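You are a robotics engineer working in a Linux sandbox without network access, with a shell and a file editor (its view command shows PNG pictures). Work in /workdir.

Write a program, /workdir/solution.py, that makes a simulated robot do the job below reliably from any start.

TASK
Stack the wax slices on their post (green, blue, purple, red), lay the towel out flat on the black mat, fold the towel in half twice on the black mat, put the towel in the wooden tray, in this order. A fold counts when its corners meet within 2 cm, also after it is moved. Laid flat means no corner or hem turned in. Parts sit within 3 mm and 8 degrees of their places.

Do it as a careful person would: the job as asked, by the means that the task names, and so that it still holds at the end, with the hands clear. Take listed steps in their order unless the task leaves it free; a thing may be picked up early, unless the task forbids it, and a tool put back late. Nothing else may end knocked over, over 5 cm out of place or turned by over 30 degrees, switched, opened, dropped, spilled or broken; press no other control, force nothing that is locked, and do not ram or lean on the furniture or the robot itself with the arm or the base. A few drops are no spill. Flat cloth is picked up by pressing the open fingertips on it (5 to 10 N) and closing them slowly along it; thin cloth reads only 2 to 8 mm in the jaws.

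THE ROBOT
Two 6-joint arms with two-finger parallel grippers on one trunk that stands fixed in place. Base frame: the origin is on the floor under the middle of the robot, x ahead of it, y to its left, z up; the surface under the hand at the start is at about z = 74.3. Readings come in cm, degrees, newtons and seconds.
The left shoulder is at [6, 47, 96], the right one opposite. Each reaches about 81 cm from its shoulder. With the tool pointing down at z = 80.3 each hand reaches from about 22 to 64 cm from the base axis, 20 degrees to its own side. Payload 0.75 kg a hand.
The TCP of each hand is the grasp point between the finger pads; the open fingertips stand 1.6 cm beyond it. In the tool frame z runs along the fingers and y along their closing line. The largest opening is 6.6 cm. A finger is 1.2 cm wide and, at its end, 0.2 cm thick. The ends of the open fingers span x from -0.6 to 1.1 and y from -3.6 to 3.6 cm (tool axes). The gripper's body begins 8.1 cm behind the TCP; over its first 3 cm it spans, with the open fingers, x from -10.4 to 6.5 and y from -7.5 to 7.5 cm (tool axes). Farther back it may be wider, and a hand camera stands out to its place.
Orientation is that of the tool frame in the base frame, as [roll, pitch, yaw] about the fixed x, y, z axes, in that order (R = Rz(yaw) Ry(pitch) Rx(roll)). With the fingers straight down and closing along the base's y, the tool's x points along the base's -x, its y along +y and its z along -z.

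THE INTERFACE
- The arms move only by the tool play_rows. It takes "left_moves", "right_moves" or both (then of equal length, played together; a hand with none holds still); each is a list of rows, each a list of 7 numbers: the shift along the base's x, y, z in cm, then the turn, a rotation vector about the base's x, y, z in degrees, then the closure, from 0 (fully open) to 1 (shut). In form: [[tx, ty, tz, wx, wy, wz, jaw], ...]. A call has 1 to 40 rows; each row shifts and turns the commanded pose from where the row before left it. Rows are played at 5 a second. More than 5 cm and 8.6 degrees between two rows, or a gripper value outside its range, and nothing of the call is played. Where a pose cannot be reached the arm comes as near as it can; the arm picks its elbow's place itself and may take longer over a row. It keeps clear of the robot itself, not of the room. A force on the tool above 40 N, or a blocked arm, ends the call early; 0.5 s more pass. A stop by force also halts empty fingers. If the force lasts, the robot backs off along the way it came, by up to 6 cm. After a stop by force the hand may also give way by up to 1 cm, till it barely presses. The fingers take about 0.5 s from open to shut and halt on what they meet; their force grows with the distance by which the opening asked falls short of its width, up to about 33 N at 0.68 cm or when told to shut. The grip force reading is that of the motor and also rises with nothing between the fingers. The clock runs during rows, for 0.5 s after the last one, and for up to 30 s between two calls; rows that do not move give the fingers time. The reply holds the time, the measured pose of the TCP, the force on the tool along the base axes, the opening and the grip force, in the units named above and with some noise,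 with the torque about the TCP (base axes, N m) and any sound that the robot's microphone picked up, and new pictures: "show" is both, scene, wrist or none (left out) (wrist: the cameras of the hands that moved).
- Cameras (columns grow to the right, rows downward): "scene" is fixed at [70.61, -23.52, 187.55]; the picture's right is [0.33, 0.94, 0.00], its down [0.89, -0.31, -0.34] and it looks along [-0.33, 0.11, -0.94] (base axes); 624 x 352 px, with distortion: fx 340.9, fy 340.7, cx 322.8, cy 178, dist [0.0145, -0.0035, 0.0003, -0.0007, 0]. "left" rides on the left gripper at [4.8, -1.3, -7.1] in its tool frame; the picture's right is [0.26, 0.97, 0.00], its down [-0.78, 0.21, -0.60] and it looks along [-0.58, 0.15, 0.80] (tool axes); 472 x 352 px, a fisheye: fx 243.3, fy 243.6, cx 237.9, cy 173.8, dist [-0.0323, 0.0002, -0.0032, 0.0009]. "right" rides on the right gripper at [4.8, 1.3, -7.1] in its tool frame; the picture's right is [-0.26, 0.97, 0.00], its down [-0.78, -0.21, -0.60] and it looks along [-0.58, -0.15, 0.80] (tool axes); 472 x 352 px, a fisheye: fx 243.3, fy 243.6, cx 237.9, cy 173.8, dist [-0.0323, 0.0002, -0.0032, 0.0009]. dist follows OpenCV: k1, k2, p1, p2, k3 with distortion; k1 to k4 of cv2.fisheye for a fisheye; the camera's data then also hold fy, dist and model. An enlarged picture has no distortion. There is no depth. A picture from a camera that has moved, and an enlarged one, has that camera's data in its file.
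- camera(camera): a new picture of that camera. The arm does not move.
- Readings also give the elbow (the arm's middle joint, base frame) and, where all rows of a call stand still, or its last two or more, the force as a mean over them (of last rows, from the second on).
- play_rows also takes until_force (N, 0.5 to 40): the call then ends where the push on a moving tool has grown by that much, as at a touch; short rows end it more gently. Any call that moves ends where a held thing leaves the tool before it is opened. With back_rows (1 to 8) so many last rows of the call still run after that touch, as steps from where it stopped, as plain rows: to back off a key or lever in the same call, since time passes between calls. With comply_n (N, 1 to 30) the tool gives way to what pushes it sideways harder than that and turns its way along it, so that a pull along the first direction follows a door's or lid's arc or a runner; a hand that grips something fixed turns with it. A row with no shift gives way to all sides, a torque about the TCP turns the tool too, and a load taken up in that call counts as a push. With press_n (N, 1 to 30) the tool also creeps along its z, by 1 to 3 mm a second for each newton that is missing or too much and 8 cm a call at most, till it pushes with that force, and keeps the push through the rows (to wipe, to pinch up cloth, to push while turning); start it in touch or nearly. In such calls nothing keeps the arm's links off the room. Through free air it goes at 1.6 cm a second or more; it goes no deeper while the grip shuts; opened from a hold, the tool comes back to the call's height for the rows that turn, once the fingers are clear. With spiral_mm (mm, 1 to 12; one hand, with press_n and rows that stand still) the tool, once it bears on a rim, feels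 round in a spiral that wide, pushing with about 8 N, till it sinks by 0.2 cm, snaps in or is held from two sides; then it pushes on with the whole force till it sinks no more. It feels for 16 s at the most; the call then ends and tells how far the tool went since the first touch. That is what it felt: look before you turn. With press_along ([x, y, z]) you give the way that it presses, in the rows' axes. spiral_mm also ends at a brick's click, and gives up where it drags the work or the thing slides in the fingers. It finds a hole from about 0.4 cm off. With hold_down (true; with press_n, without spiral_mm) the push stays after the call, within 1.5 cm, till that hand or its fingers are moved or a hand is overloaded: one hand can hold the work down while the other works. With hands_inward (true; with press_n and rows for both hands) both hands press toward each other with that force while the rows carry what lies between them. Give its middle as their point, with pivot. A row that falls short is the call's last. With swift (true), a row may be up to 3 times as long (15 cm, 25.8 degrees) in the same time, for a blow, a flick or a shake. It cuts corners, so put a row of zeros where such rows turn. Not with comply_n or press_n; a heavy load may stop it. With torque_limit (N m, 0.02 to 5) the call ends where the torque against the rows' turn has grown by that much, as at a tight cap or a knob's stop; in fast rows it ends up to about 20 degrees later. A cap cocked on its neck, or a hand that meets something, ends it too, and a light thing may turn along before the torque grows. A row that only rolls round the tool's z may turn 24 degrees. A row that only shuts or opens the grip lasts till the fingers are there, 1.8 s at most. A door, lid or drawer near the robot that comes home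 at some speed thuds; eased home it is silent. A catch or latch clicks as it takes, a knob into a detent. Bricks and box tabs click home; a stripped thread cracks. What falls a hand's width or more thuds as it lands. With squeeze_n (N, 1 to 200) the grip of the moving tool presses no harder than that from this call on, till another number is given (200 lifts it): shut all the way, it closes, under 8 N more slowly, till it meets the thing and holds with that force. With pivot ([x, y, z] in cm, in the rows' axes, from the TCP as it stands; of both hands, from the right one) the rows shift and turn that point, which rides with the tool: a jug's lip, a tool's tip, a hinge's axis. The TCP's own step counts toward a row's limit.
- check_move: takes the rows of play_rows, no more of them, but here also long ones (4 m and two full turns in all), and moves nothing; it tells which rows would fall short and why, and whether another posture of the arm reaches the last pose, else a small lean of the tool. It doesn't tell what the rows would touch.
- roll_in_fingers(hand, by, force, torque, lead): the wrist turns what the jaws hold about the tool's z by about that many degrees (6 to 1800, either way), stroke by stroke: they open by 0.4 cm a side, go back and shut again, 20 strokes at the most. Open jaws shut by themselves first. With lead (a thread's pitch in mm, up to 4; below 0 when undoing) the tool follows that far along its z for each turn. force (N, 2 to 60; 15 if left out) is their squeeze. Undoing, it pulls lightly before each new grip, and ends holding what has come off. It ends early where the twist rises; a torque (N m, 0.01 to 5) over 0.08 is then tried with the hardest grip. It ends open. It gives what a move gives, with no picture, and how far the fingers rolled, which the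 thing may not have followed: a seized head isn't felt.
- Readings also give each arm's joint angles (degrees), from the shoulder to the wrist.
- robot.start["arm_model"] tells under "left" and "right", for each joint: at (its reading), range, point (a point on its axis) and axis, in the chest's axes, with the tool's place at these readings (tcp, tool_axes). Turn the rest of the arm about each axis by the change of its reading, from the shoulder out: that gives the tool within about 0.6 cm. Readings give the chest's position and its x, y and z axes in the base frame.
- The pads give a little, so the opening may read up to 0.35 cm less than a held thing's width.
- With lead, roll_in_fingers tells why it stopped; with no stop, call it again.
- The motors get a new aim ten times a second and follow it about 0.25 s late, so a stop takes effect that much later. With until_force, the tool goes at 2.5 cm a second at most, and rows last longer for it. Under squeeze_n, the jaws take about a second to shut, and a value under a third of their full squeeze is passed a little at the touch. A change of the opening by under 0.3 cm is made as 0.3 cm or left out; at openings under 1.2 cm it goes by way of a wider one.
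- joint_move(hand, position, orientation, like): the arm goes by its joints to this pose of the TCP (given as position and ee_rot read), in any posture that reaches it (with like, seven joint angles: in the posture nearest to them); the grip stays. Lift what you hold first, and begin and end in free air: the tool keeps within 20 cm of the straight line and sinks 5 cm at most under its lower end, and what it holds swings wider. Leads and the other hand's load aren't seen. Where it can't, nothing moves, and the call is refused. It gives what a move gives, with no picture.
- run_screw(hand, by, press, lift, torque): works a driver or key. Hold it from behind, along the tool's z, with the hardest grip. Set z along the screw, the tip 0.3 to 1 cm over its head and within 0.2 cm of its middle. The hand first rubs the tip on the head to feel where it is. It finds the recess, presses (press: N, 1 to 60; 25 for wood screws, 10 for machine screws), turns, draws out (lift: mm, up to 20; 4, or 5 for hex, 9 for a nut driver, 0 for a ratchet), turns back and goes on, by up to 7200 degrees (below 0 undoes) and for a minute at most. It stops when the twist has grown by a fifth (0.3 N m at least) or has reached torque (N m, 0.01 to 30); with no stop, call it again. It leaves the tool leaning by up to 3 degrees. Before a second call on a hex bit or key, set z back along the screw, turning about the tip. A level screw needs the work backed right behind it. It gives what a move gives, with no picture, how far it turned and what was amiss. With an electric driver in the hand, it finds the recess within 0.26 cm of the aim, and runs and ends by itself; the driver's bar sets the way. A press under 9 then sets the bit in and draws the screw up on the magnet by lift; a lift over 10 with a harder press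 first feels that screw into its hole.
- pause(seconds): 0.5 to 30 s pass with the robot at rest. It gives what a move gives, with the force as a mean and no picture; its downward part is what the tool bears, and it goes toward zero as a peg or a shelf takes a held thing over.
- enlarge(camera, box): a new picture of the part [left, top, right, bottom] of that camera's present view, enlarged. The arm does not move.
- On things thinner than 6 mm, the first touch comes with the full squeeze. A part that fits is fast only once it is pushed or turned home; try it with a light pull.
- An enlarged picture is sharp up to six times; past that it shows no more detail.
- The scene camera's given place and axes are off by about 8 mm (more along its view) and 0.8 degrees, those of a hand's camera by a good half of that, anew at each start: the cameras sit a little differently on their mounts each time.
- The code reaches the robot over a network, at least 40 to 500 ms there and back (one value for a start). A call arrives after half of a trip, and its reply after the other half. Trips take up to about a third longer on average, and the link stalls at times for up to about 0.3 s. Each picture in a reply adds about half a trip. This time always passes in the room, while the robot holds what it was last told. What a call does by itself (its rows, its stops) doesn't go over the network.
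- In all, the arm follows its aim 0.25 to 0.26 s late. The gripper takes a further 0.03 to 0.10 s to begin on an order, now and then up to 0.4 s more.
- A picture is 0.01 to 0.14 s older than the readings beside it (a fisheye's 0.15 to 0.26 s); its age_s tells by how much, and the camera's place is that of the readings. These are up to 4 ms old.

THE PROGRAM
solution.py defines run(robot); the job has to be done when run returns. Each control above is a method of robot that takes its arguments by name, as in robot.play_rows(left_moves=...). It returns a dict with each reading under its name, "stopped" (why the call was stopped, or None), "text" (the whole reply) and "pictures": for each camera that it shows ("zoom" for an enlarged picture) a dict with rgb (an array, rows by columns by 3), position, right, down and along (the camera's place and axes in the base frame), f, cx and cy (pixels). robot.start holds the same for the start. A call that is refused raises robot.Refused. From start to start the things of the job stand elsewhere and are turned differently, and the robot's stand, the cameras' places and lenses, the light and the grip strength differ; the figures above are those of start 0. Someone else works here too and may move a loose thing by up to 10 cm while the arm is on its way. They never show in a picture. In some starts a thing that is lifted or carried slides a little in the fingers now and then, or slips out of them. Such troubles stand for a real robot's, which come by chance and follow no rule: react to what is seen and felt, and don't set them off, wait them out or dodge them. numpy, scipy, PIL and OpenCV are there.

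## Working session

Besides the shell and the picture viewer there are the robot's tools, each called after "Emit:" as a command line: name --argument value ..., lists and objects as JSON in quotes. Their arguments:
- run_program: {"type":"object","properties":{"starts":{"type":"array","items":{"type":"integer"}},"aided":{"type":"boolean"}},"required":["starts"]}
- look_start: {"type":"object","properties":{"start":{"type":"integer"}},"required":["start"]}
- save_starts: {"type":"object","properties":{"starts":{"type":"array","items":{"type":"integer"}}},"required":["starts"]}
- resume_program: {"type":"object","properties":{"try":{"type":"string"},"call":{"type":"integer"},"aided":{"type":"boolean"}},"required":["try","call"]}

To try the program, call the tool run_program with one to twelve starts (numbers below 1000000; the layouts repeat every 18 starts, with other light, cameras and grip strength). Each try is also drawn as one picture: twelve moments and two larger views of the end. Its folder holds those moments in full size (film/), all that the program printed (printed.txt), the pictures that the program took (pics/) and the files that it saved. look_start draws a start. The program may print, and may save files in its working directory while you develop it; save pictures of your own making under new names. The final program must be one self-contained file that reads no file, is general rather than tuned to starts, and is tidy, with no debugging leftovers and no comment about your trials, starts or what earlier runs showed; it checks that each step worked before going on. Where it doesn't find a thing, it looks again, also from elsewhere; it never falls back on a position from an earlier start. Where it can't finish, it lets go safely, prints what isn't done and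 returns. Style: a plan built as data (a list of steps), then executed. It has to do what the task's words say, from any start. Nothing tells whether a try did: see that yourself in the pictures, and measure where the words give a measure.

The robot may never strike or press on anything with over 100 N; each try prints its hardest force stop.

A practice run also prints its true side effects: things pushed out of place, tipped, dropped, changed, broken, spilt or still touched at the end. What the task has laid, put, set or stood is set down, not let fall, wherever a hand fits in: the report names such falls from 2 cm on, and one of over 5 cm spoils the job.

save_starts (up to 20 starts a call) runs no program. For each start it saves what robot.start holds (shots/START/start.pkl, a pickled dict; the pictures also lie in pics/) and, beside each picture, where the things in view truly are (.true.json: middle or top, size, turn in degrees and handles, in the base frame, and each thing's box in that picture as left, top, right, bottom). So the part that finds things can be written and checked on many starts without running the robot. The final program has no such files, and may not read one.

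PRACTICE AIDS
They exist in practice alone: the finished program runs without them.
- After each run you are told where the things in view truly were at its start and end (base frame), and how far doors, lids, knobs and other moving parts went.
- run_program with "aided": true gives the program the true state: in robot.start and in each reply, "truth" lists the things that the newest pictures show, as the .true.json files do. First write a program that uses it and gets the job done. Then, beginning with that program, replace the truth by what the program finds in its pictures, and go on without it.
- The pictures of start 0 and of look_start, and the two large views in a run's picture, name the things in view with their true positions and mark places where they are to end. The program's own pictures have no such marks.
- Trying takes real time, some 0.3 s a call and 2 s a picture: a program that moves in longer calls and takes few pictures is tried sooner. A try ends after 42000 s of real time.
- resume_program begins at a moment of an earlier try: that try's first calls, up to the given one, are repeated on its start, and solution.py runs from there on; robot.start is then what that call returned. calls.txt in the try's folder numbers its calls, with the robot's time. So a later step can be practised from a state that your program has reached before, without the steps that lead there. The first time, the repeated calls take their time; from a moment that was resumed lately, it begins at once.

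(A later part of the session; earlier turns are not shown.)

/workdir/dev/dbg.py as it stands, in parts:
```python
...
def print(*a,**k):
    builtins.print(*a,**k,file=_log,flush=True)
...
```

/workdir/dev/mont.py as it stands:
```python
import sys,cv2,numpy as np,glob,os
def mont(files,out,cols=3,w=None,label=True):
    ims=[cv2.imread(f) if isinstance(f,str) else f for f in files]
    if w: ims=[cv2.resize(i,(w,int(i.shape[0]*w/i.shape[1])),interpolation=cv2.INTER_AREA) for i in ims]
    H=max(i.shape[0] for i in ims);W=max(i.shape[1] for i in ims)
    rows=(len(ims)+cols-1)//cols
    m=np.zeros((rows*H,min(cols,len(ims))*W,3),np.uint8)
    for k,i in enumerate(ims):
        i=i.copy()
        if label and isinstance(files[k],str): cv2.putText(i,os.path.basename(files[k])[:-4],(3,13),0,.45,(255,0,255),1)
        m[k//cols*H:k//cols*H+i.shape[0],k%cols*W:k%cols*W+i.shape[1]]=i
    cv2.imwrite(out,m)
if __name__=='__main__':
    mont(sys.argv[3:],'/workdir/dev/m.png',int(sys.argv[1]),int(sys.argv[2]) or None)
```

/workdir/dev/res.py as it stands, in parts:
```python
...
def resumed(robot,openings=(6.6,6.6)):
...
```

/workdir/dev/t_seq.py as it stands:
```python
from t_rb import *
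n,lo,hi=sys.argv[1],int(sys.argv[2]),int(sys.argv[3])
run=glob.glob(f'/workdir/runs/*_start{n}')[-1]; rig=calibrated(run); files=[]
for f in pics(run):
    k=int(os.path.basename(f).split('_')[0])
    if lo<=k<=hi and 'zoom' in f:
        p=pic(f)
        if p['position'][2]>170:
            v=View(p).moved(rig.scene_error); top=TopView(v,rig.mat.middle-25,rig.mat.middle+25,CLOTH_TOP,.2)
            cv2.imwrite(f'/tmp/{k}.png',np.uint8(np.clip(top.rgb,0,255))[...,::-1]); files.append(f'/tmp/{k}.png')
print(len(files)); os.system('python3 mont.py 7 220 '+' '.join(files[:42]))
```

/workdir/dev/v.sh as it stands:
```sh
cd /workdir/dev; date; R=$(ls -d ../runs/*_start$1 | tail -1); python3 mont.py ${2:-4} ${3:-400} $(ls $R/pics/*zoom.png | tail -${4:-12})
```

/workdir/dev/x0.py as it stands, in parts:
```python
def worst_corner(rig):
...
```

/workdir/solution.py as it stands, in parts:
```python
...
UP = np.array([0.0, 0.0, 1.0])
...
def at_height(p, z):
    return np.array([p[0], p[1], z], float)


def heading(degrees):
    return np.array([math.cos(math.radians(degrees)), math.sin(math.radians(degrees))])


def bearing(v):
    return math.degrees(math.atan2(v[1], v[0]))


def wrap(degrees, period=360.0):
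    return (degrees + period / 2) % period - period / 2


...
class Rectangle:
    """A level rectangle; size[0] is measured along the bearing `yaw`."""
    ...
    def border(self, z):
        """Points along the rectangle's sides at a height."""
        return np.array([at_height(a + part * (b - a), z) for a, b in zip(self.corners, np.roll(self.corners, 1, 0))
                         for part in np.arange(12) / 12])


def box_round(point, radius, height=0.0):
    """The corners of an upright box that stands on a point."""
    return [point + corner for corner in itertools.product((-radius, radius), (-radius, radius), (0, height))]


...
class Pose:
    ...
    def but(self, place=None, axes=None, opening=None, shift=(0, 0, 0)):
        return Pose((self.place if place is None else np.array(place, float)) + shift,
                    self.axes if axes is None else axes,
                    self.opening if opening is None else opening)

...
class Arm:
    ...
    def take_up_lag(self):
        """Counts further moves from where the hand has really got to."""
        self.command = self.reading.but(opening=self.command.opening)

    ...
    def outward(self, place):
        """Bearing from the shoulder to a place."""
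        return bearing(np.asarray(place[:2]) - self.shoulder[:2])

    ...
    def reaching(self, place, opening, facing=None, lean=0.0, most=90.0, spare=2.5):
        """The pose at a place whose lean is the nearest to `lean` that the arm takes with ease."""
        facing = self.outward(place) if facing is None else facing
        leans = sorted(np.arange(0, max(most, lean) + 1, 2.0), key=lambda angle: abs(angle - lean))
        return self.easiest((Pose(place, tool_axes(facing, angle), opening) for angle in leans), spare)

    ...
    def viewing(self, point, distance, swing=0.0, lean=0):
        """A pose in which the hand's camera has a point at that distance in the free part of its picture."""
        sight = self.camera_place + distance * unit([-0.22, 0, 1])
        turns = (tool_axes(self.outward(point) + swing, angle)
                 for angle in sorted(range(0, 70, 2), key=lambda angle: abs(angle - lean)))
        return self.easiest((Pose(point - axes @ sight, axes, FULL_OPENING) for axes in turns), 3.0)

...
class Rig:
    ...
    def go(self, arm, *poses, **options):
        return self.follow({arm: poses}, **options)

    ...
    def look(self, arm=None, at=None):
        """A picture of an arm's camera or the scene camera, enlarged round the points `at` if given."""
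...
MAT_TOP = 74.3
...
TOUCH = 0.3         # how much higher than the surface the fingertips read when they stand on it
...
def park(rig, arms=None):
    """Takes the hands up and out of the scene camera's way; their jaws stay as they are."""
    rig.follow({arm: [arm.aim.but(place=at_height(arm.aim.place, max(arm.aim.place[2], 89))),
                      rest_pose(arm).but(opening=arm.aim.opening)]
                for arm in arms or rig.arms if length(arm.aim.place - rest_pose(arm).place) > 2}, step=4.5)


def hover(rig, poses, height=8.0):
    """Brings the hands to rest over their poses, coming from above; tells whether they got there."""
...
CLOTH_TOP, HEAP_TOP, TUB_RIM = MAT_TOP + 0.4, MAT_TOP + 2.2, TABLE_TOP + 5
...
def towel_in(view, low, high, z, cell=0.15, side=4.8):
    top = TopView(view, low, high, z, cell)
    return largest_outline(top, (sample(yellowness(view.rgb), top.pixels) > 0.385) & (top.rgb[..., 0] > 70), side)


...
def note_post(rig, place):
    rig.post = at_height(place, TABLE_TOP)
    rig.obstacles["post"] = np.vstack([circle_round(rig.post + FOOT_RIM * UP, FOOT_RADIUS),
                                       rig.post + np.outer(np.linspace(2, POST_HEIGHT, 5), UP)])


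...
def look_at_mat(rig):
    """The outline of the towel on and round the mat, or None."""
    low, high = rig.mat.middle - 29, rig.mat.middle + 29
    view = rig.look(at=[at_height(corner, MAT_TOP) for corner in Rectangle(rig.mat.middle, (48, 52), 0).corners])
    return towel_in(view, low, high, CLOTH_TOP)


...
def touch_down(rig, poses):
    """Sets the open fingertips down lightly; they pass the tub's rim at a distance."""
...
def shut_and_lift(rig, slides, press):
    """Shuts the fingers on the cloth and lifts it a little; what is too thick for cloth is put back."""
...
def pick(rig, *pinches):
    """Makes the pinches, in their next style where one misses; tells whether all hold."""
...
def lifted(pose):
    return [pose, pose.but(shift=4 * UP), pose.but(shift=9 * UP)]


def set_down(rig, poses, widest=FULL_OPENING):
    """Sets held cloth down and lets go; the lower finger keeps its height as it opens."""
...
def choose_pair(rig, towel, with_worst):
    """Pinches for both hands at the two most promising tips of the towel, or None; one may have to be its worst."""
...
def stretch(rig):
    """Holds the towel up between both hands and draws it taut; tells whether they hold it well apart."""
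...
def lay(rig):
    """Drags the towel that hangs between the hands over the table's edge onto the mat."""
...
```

View /workdir/dev/m.png

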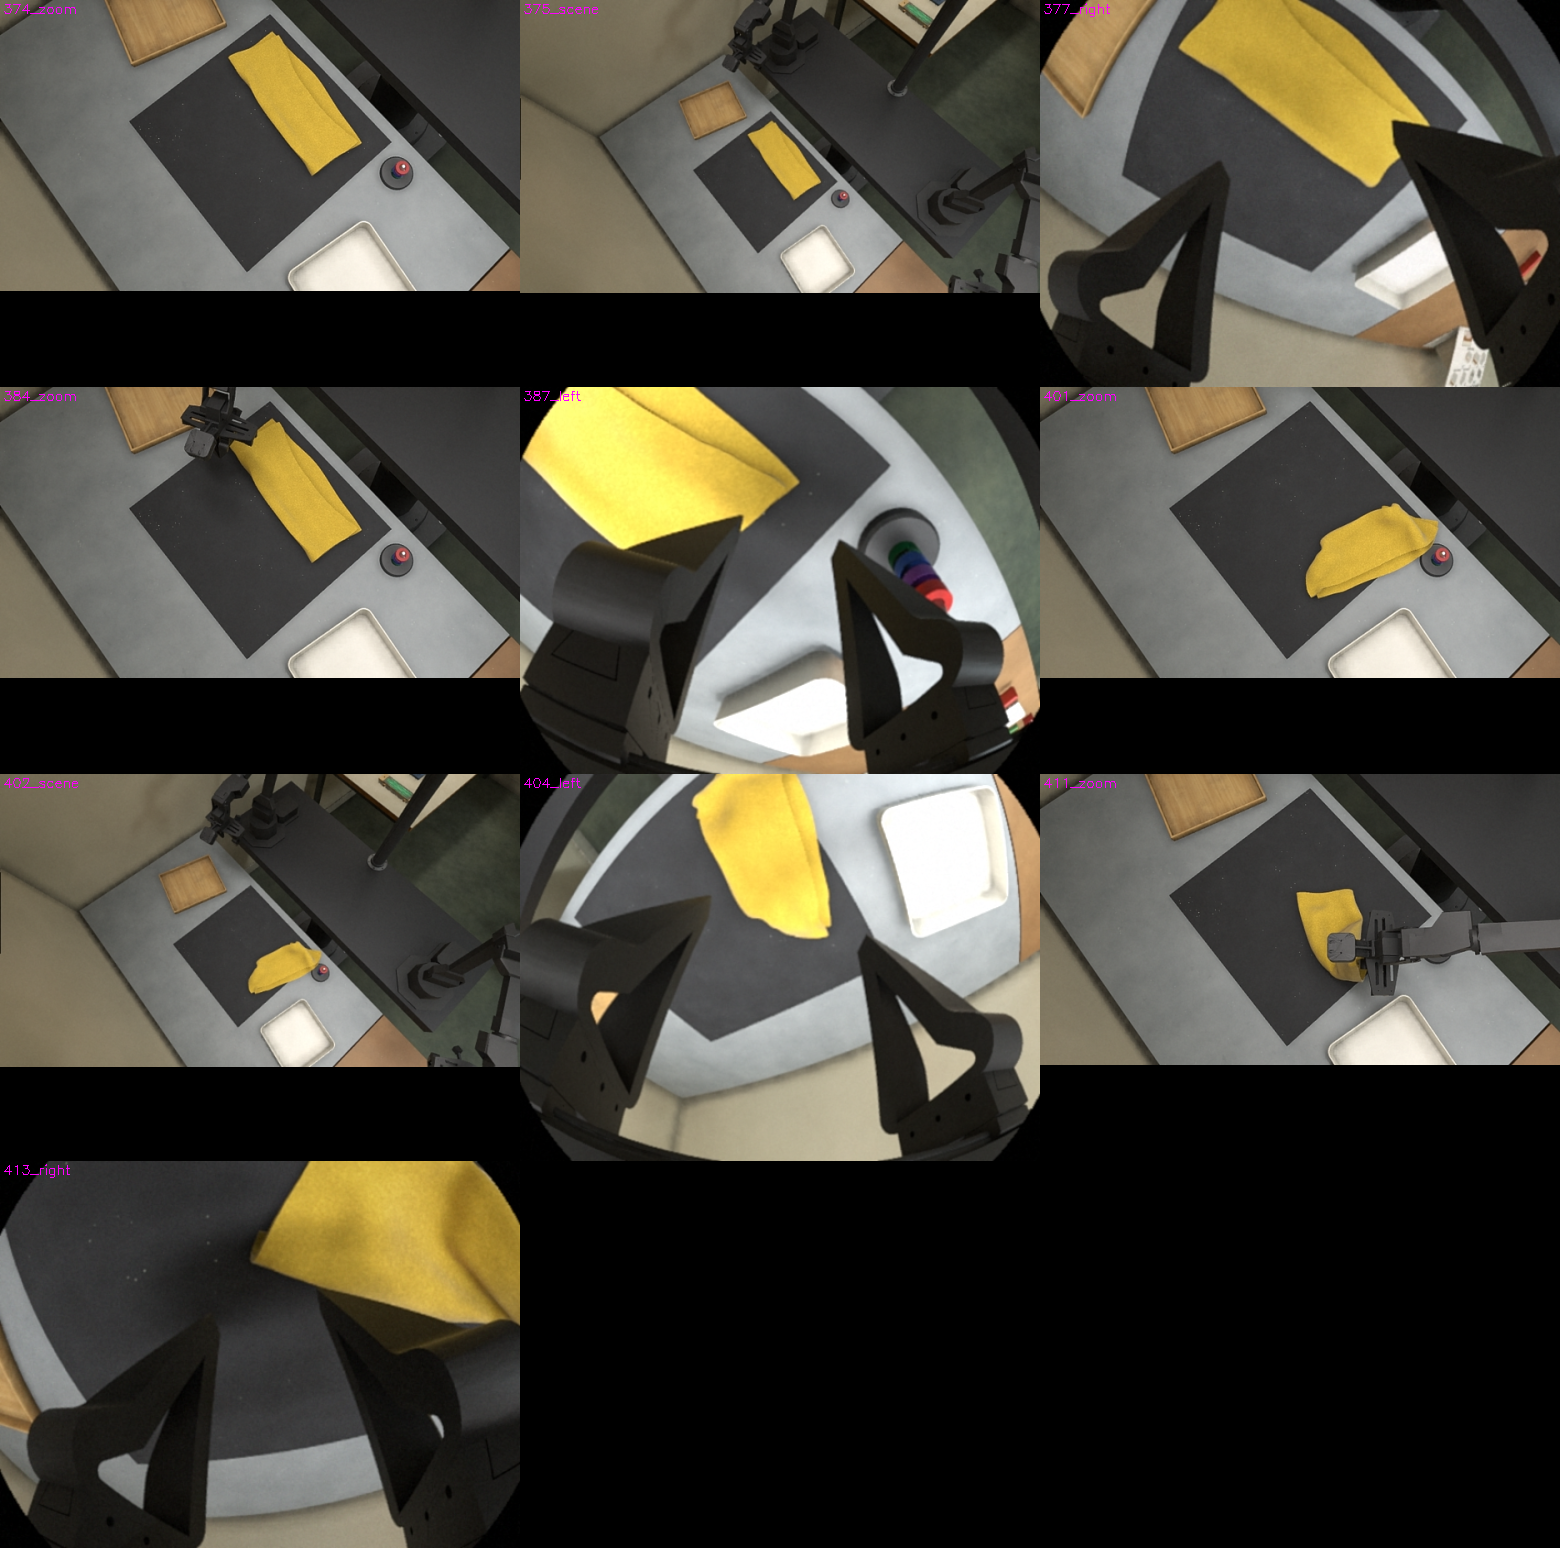

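```bash
cd /workdir/dev; python3 - <<'E'
import cv2,os
P='/workdir/runs/029_start135/pics/'
out=[]
for f,box in (('384_zoom',None),('401_zoom',None),('404_left',(130,0,330,170)),('413_right',(170,0,400,180)),('427_zoom',None),('430_right',(130,30,290,170))):
    im=cv2.imread(P+f+'.png')
    if box: im=im[box[1]:box[3],box[0]:box[2]]
    else:
        h,w=im.shape[:2]; im=im[:int(.8*h),int(.3*w):int(.85*w)]
    im=cv2.resize(im,None,fx=520/im.shape[1],fy=520/im.shape[1],interpolation=cv2.INTER_CUBIC); cv2.imwrite('/tmp/'+f+'.png',im); out.append('/tmp/'+f+'.png')
os.system('python3 mont.py 3 520 '+' '.join(out))
E
```

```text
(no output)
```

View /workdir/dev/m.png

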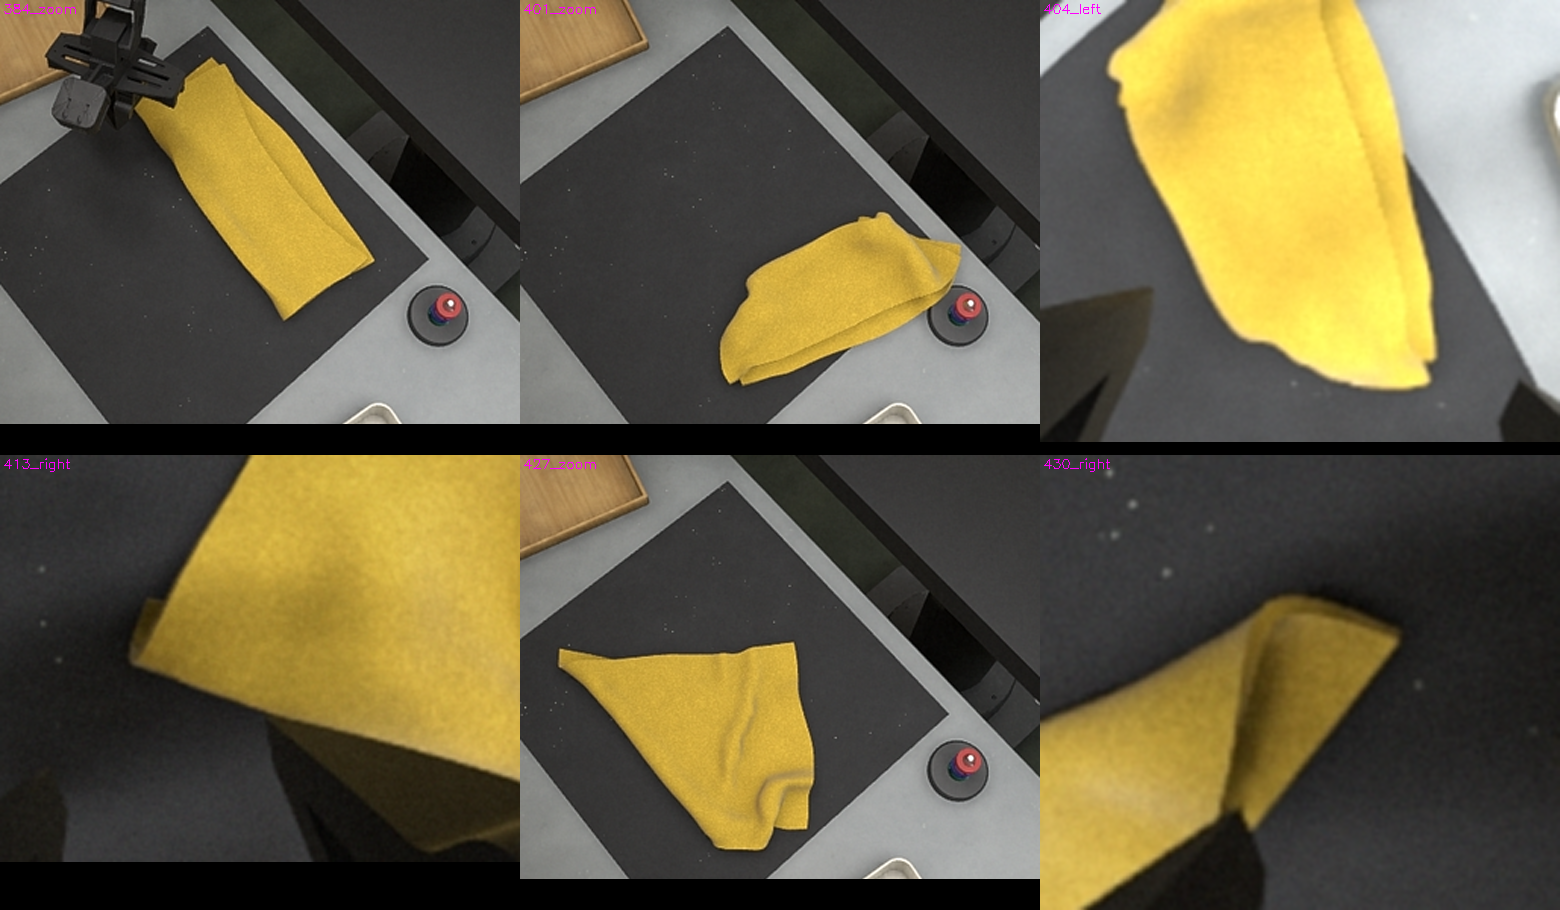

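```bash
cd /workdir/dev; ls ../runs/027_start121/pics/*.png | wc -l; ls ../runs/027_start121/pics/*.png | xargs -n1 basename | sort -n | tail -1; grep -n -i "done\|not yet" ../runs/027_start121/printed.txt | awk -F: '{printf "%s:%s|", $2,$3}' | cut -c1-2500; tail -3 ../runs/027_start121/calls.txt
```

```text
1245
4052_right.png
Done: find the black mat|Done: find the tray, the post and the towel|Done: stack the green slice|Done: stack the blue slice|Done: stack the purple slice|Done: stack the red slice|Done: lay the towel out flat|Done: fold the towel once|Not yet: fold the towel again|Not yet: fold the towel again|Not yet: fold the towel again|Done: lay the towel out flat|Done: fold the towel once|Not yet: fold the towel again|Done: fold the towel again|Not yet: put the towel in the tray|Done: lay the towel out flat|Not yet: fold the towel once|Done: lay the towel out flat|Done: fold the towel once|Not yet: fold the towel again|Done: lay the towel out flat|Not yet: fold the towel once|Done: lay the towel out flat|Done: fold the towel once|Done: fold the towel again|Not yet: put the towel in the tray|Done: lay the towel out flat|Done: fold the towel once|Done: fold the towel again|Not yet: put the towel in the tray|Done: lay the towel out flat|Done: fold the towel once|Not yet: fold the towel again|Done: lay the towel out flat|Done: fold the towel once|Not yet: fold the towel again|Done: lay the towel out flat|Done: fold the towel once|Not yet: fold the towel again|Done: lay the towel out flat|Not yet: fold the towel once|Done: lay the towel out flat|Done: fold the towel once|Not yet: fold the towel again|Not yet: fold the towel again|Done: fold the towel again|Not yet: put the towel in the tray|Done: lay the towel out flat|Done: fold the towel once|Not yet: fold the towel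 again|Not yet: lay the towel out flat|Done: lay the towel out flat|Not yet: fold the towel once|Done: lay the towel out flat|Not yet: fold the towel once|Done: lay the towel out flat|Not yet: fold the towel once|Not yet: lay the towel out flat|Done: lay the towel out flat|Not yet: fold the towel once|Done: lay the towel out flat|Done: fold the towel once|Not yet: fold the towel again|Done: lay the towel out flat|Done: fold the towel once|Not yet: fold the towel again|Not yet: lay the towel out flat|Not done: lay the towel out flat, fold the towel once, fold the towel again, put the towel in the tray|
3991 8222.8 s play_rows
3992 8224.1 s play_rows
3993 8227.7 s play_rows
```

```bash
cd /workdir/dev; python3 -W ignore t_seq.py 121 1950 2500
```

```text
121 True mat [48.91  0.29] 0.1 
 left cam [ 0.29 -0.2  -0.24] joints [ 0.35 -0.4   0.06 -0.15 -0.2   2.34] 
 right cam [-0.28  0.01 -0.14] joints [-1.65 -0.6   0.    4.51 -0.62 -2.64]
36
```

View /workdir/dev/m.png

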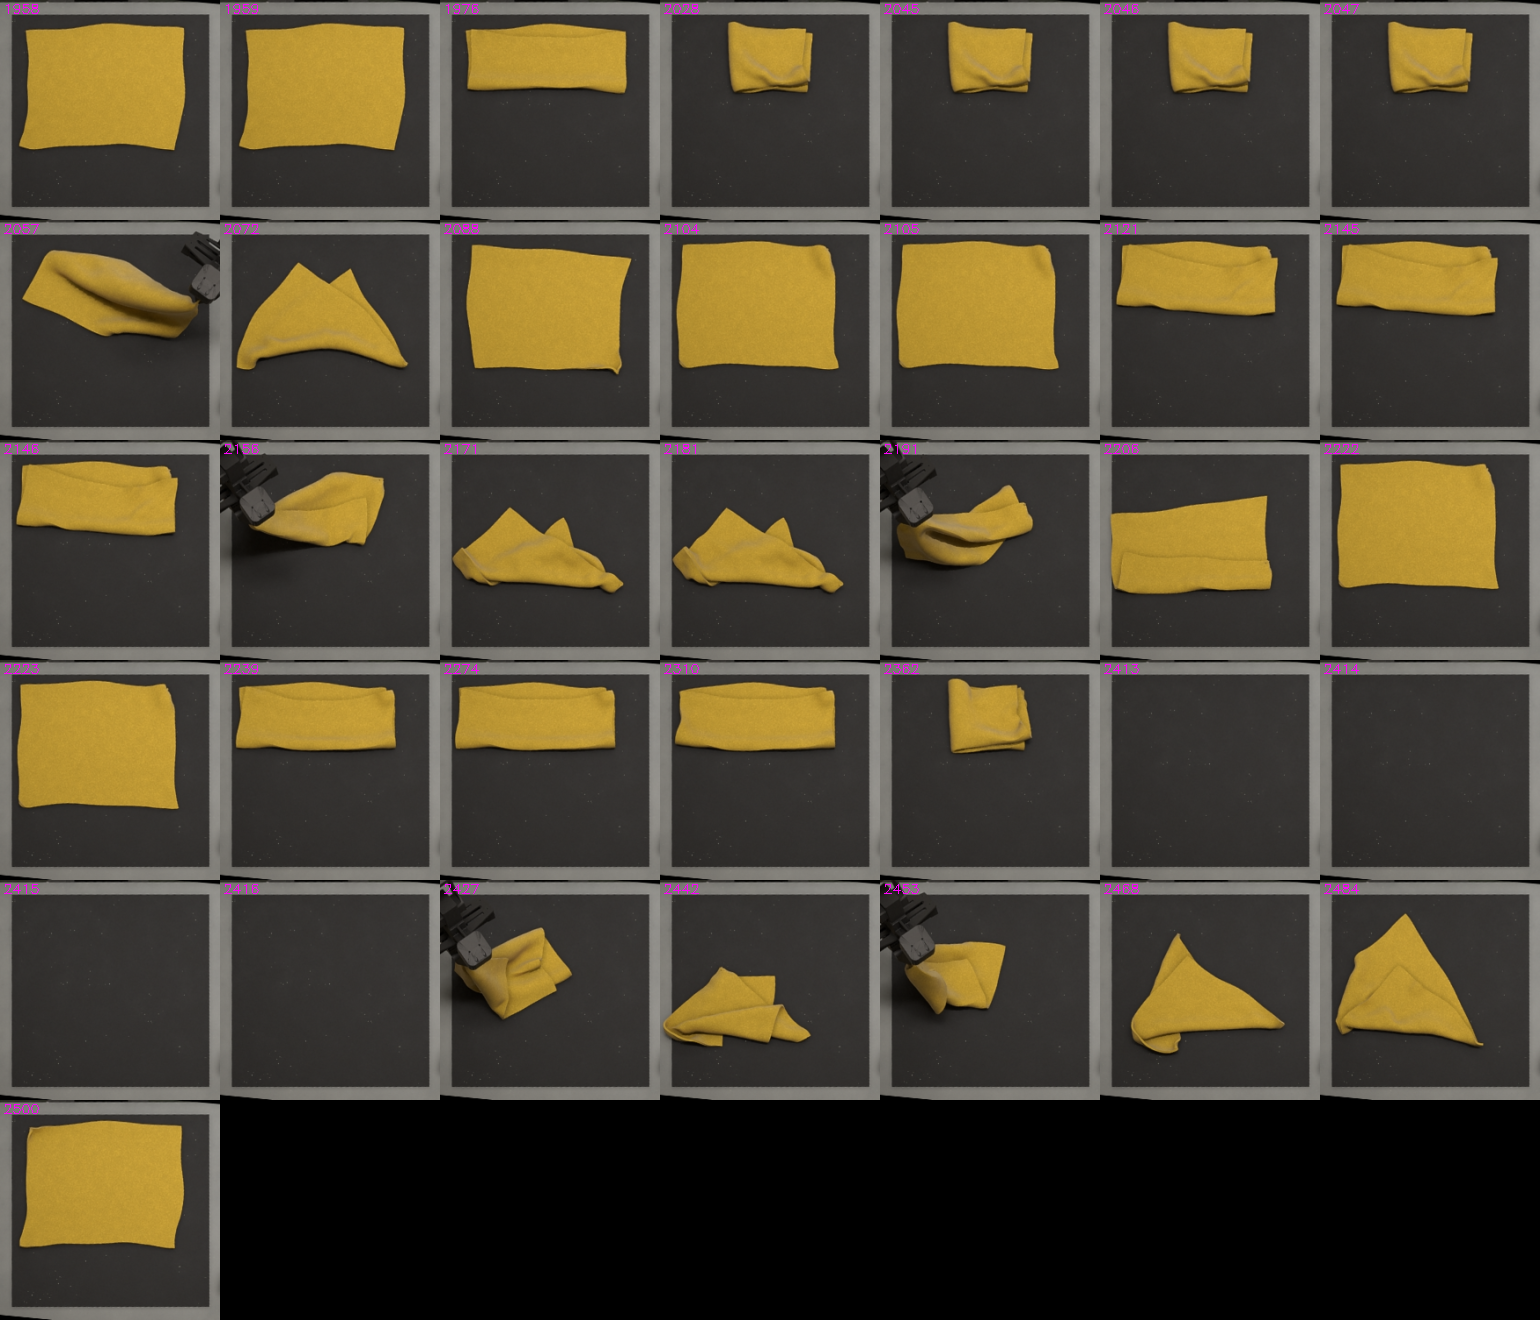

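```bash
cd /workdir/dev; cat > x1.py <<'E'

def neck(rig, arm, tip, inward):
    pose = arm.viewing(at_height(tip + inward, CLOTH_TOP), 17, wrap(bearing(inward) - arm.outward(tip), 180))
    p = pose.but(shift=pose.axes[:, :2] @ (8, 0))
    rig.go(arm, p, p, p)
    view = rig.look(arm, at=box_round(at_height(tip + 2 * inward, CLOTH_TOP), 5.5, 1.5))
    o = towel_in(view, tip - 8, tip + 8, CLOTH_TOP + 0.6, 0.08, 2.2)
    t = min(o.points, key=lambda p: p @ inward)
    print("NECK", tip, t)
    return t

def spread2(rig, arm, spot, way, press, first):
    facing = min((bearing(way) + 90, bearing(way) - 90), key=lambda f: abs(wrap(f - arm.outward(spot))))
    pose = arm.reaching(at_height(spot, MAT_TOP + TOUCH + 0.4), first, facing, most=30)
    hover(rig, {arm: pose}, 4)
    touch_down(rig, {arm: pose})
    print("DOWN", spot, arm.pose.place)
    arm.take_up_lag()
    start = arm.aim
    rig.go(arm, start, start, start, start, press_n=press, press_along=[0, 0, -1], hold_down=True)
    print("PRESSED", arm.pose.place, arm.force)
    rig.look(arm, at=box_round(at_height(spot, CLOTH_TOP), 4.5, 1.5))
    start = arm.aim
    rig.go(arm, *[start.but(opening=o) for o in (*np.linspace(first, 6.6, 7), 6.6, 6.6)], press_n=press, press_along=[0, 0, -1])
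    print("SPREAD", arm.pose.place, arm.reading.opening, arm.force, rig.reply["stopped"])
    rig.look(arm, at=box_round(at_height(spot, CLOTH_TOP), 4.5, 1.5))
    arm.take_up_lag()
    rig.go(arm, *lifted(arm.aim), step=2)

def run(robot):
    rig = resumed(robot)
    rig.tub_rim = Rectangle((55.5, 30), (24, 24), -8).border(TUB_RIM); note_post(rig, (31, 18.5))
    arm = rig.right
    rig.towel = look_at_mat(rig)
    pick(rig, *choose_pair(rig, rig.towel, False))
    if stretch(rig): lay(rig)
    tip, inward = worst_corner(rig)
    for depth, press, first in ((1.5, 24, 1.6), (1.5, 24, 2.6), (2.2, 28, 1.6)):
        tip = neck(rig, arm, tip, inward)
        spread2(rig, arm, tip + depth * inward, heading(bearing(inward) + 90), press, first)
    neck(rig, arm, tip, inward)
E
cd /workdir; cat src/*.py dev/res.py dev/x0.py dev/x1.py > solution.py; python3 -m py_compile solution.py
```

```text
(no output)
```

Emit:
resume_program --try "029_start135" --call 399

```text
start 135: the program ran to its end; ended at 758 s after 49 calls; force stops 0; side effects: none; picture: runs/035_start135/film.png
truly, at the start (base frame, cm): stepped ring post middle [30.8, 18.9, 78.7], turned -132.0 degrees; wax ring slice middle [38.1, 30.1, 74.6], turned -156.0 degrees; wax ring slice middle [30.9, 28.8, 74.6], turned 58.0 degrees; wax ring slice middle [34.5, 39.4, 74.6], turned 14.0 degrees; wax ring slice middle [27.7, 34.8, 74.6], turned 117.0 degrees; towel middle [55.3, 30.0, 76.0], its own corners [[49.2, 40.8, 78.3], [46.4, 24.2, 79.6], [62.8, 19.4, 78.2], [65.8, 38.1, 74.7]], 38% lying open; black mat top [48.5, -10.0, 74.3], turned -90.0 degrees; wooden tray top [46.7, -50.5, 74.5], turned -104.0 degrees; washing tub middle [55.5, 30.0, 76.5], turned -98.0 degrees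; red tape gun middle [44.9, 73.5, 76.9], turned 10.0 degrees
truly, at the end (base frame, cm): stepped ring post middle [31.0, 18.5, 78.7], turned -132.0 degrees; wax ring slice middle [31.0, 18.5, 76.1], turned 178.0 degrees; wax ring slice middle [31.0, 18.5, 77.9], turned 26.0 degrees; wax ring slice middle [31.0, 18.5, 79.7], turned -21.0 degrees; wax ring slice middle [31.0, 18.5, 81.5], turned 87.0 degrees; towel middle [43.1, -8.9, 74.6], its own corners [[57.5, -25.6, 75.1], [31.5, -25.6, 77.0], [29.4, 7.9, 74.7], [56.8, 8.6, 75.7]], 98% lying open; black mat top [48.5, -10.0, 74.3], turned -90.0 degrees; wooden tray top [46.7, -50.5, 74.5], turned -104.0 degrees; wooden tray middle [46.7, -50.5, 75.2], turned -104.0 degrees
CORRECT left [29.24  8.06] [29.06  7.92]
CORRECT right [ 30.01 -27.89] [ 29.63 -28.24]
HOLD 0 left [ 1.9  -1.66] [ 0.8 -0.6] 0.29
HOLD 0 right [1.54 2.2 ] [0.71 0.71] 0.2
PULL 31.940156383920822 36.04640838468002
TAUT 36.04640838468002
WORST [ 28.7  -26.35] [ 31.97 -24.34] [0.7  0.71] 950 [([31.9, -24.2], False), ([57.8, -25.6], True), ([56.8, 8.5], True), ([29.3, 8.6], True)]
NECK [ 31.97 -24.34] [ 32.14 -23.71]
DOWN [ 33.19 -22.64] [ 33.21 -22.63  74.99]
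PRESSED [ 33.24 -22.62  74.94] [-5.1 -6.7 28.7]
SPREAD [ 32.39 -21.28  74.86] 6.38 [-11.4   0.6  27. ] None
NECK [ 32.14 -23.71] [ 32.3 -24.5]
DOWN [ 33.35 -23.43] [ 33.33 -23.44  74.84]
PRESSED [ 33.36 -23.43  74.79] [-4.1 -6.9 29.4]
SPREAD [ 33.31 -22.98  74.78] 6.34 [-6.1 -3.1 26.4] None
NECK [ 32.3 -24.5] [ 32.13 -24.72]
DOWN [ 33.67 -23.15] [ 33.77 -23.25  74.86]
PRESSED [ 33.79 -23.22  74.79] [-7.1 -8.9 36.9]
SPREAD [ 34.44 -23.27  74.8 ] 6.27 [-0.9 -8.1 30. ] None
NECK [ 32.13 -24.72] [ 32.87 -24.78]
```

```bash
bash /workdir/dev/v.sh 135 5 320 10
```

```text
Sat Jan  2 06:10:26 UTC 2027
```

View /workdir/dev/m.png

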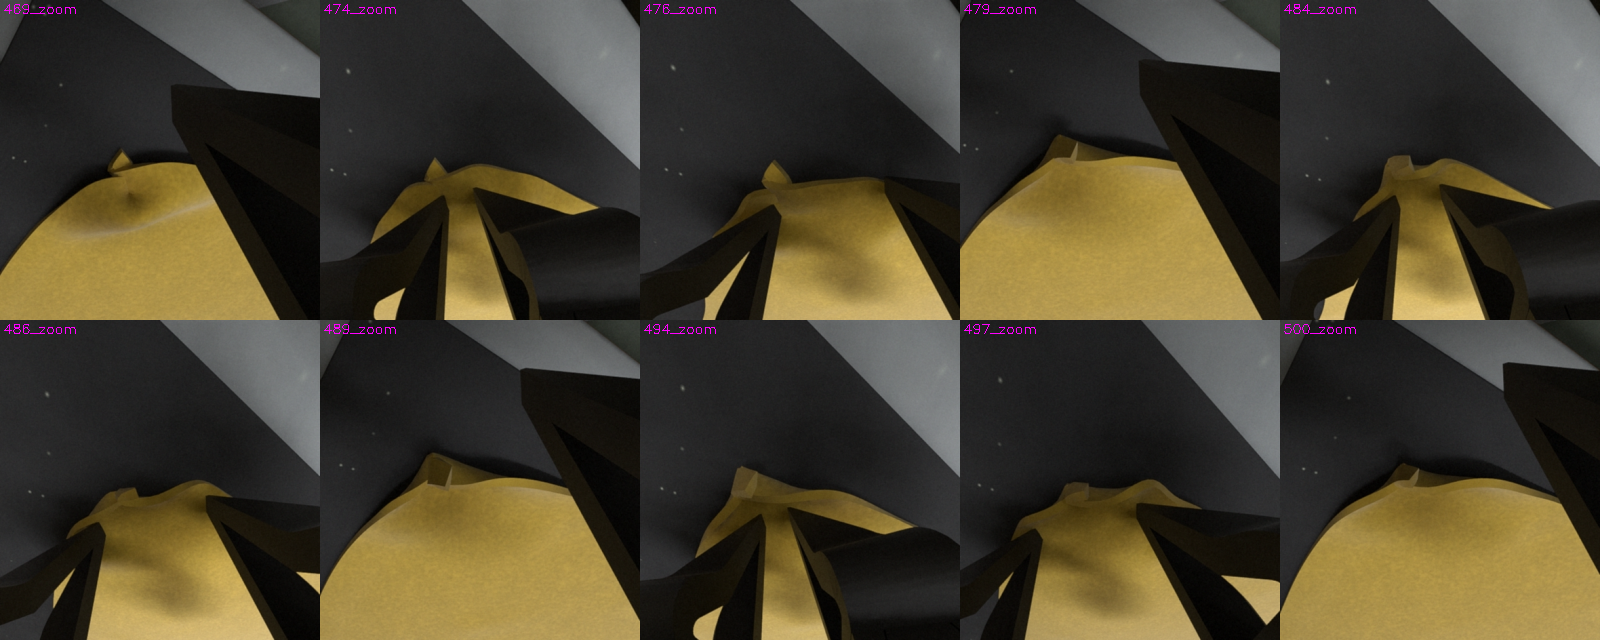

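```bash
cd /workdir/dev; cat > x1.py <<'E'

def across(rig, arm, tip, inward, depth):
    spot = tip + depth * inward
    facing = arm.outward(spot) + wrap(bearing(inward) - arm.outward(spot), 180)
    pose = arm.reaching(at_height(spot, MAT_TOP + TOUCH + 0.25), min(2 * depth + 1.5, 6.4), facing, most=30)
    hover(rig, {arm: pose}, 4)
    touch_down(rig, {arm: pose})
    shut_and_lift(rig, {arm: np.zeros(2)}, 8)
    print("ACROSS", arm.name, depth, arm.reading.opening)
    set_down(rig, {arm: pose.but(opening=0, shift=0.8 * UP)}, 4)
    p = arm.viewing(at_height(tip + inward, CLOTH_TOP), 17, wrap(bearing(inward) - arm.outward(tip), 180))
    p = p.but(shift=p.axes[:, :2] @ (8, 0))
    rig.go(arm, p, p, p)
    view = rig.look(arm, at=box_round(at_height(tip + 2 * inward, CLOTH_TOP), 5.5, 1.5))
    o = towel_in(view, tip - 8, tip + 8, CLOTH_TOP + 0.2, 0.08, 2.2)
    return min(o.points, key=lambda p: p @ inward)

def run(robot):
    rig = resumed(robot)
    rig.tub_rim = Rectangle((55.5, 30), (24, 24), -8).border(TUB_RIM); note_post(rig, (31, 18.5))
    for arm, tip, inward in ((rig.right, (29.8, -28.2), 45), (rig.left, (57, 7.5), -135)):
        tip, inward = np.array(tip), heading(inward)
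        for depth in (1.2, 1.7, 2.2, 1.5, 2.8):
            tip = across(rig, arm, tip, inward, depth)
        park(rig)
E
cd /workdir; cat src/*.py dev/res.py dev/x0.py dev/x1.py > solution.py; python3 -m py_compile solution.py; cat runs/02[279]_start*/printed.txt | grep -c "Done: lay"
```

```text
172
```

Emit:
resume_program --try "029_start135" --call 399

```text
start 135: the program ran to its end; ended at 855 s after 112 calls; force stops 0; side effects: none; picture: runs/036_start135/film.png
truly, at the start (base frame, cm): stepped ring post middle [30.8, 18.9, 78.7], turned -132.0 degrees; wax ring slice middle [38.1, 30.1, 74.6], turned -156.0 degrees; wax ring slice middle [30.9, 28.8, 74.6], turned 58.0 degrees; wax ring slice middle [34.5, 39.4, 74.6], turned 14.0 degrees; wax ring slice middle [27.7, 34.8, 74.6], turned 117.0 degrees; towel middle [55.3, 30.0, 76.0], its own corners [[49.2, 40.8, 78.3], [46.4, 24.2, 79.6], [62.8, 19.4, 78.2], [65.8, 38.1, 74.7]], 38% lying open; black mat top [48.5, -10.0, 74.3], turned -90.0 degrees; wooden tray top [46.7, -50.5, 74.5], turned -104.0 degrees; washing tub middle [55.5, 30.0, 76.5], turned -98.0 degrees; red tape gun middle [44.9, 73.5, 76.9], turned 10.0 degrees
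truly, at the end (base frame, cm): stepped ring post middle [31.0, 18.5, 78.7], turned -132.0 degrees; wax ring slice middle [31.0, 18.5, 76.1], turned 178.0 degrees; wax ring slice middle [31.0, 18.5, 77.9], turned 26.0 degrees; wax ring slice middle [31.0, 18.5, 81.5], turned 87.0 degrees; towel middle [44.3, -10.7, 74.9], its own corners [[31.6, -28.3, 74.6], [52.9, -26.8, 74.6], [60.6, 3.2, 74.6], [34.3, 5.8, 74.6]], 80% lying open; black mat top [48.5, -10.0, 74.3], turned -90.0 degrees; wooden tray top [46.7, -50.5, 74.5], turned -104.0 degrees; wooden tray middle [46.7, -50.5, 75.2], turned -104.0 degrees; red tape gun middle [44.9, 73.5, 76.9], turned 10.0 degrees
ACROSS right 1.2 0.26
ACROSS right 1.7 0.24
ACROSS right 2.2 0.29
ACROSS right 1.5 0.26
ACROSS right 2.8 0.59
ACROSS left 1.2 0.0
ACROSS left 1.7 0.0
ACROSS left 2.2 0.0
ACROSS left 1.5 0.0
ACROSS left 2.8 0.0
```

```bash
bash /workdir/dev/v.sh 135 5 320 10
```

```text
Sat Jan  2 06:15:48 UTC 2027
```

View /workdir/dev/m.png

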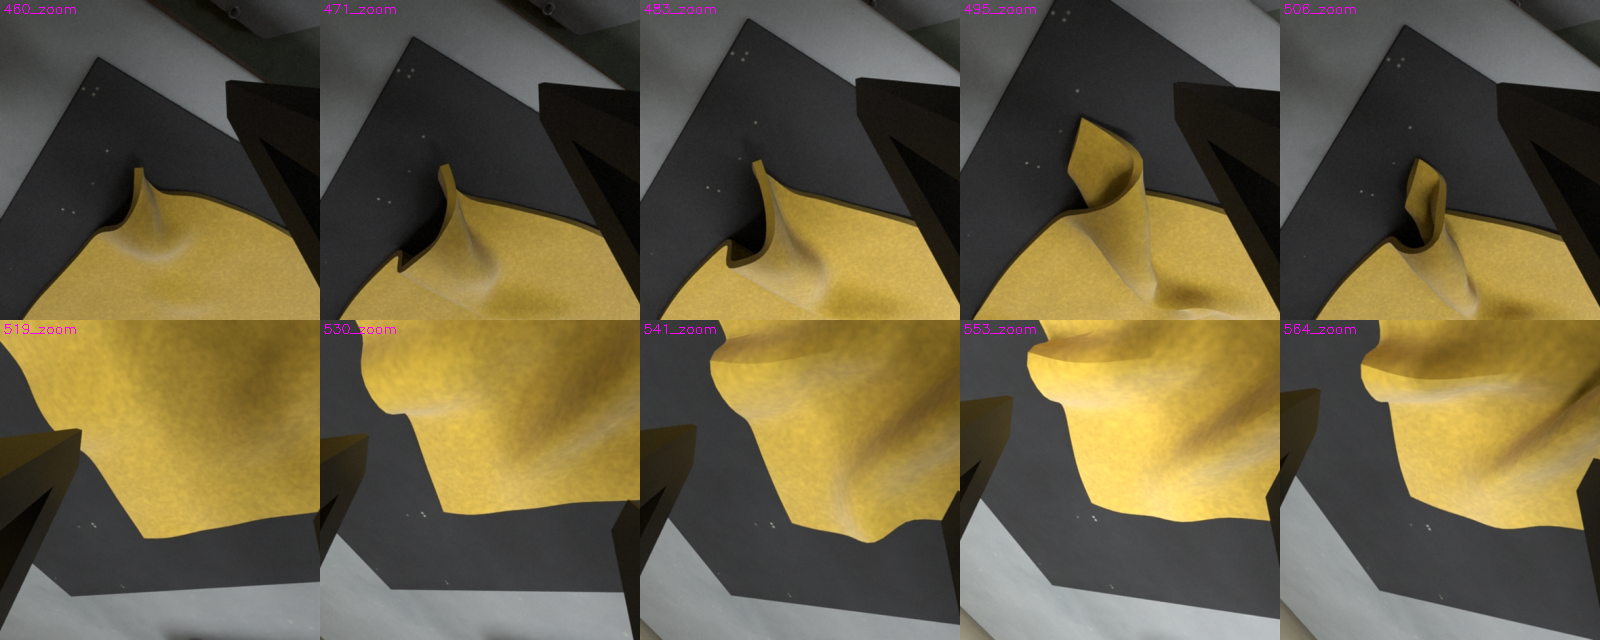

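```bash
cd /workdir/runs; for d in 029_start*; do echo -n "$d: t=$(tail -1 $d/calls.txt | awk '{print $1,$2}')  "; grep -i "done\|not yet" $d/printed.txt | grep -v "slice\|find" | sed 's/Done: lay.*/L/;s/Not yet: lay.*/l/;s/Done: fold the towel once/F/;s/Not yet: fold the towel once/f/;s/Done: fold the towel again/S/;s/Not yet: fold the towel again/s/;s/Done: put.*/T/;s/Not yet: put.*/t/' | tr -d '\n' | cut -c1-120; echo; done; tail -5 029_start135/printed.txt
```

```text
029_start132: t=286 434.5  LFSTAll steps are done.

029_start133: t=954 1545.7  LFStLFsssLfLfLfLFSTAll steps are done.

029_start134: t=389 649.9  LFSTAll steps are done.

029_start135: t=4112 8469.7  LfLflllllLflllllLfLFsslllllllNot done: lay the towel out flat, fold the towel once, fold the towel again, put the towel 

029_start136: t=804 1334.4  LfLFsLFsLFSTAll steps are done.

029_start137: t=331 526.2  LFSTAll steps are done.

029_start138: t=142 212.2  
029_start139: t=802 1267.7  LFsLFsLfLFSTAll steps are done.

029_start140: t=644 1192.7  LFsLFsLFSTAll steps are done.

029_start141: t=307 423.8  LFSTAll steps are done.

029_start142: t=3053 6510.8  LFsLFsLfLFStLFsslLFsslLFsLFStLFssLfLflLFsssLfLFSTAll steps are done.

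029_start143: t=472 865.1  LFsLFSTAll steps are done.

Not yet: lay the towel out flat
Not yet: lay the towel out flat
Not yet: lay the towel out flat
Not yet: lay the towel out flat
Not done: lay the towel out flat, fold the towel once, fold the towel again, put the towel in the tray
```

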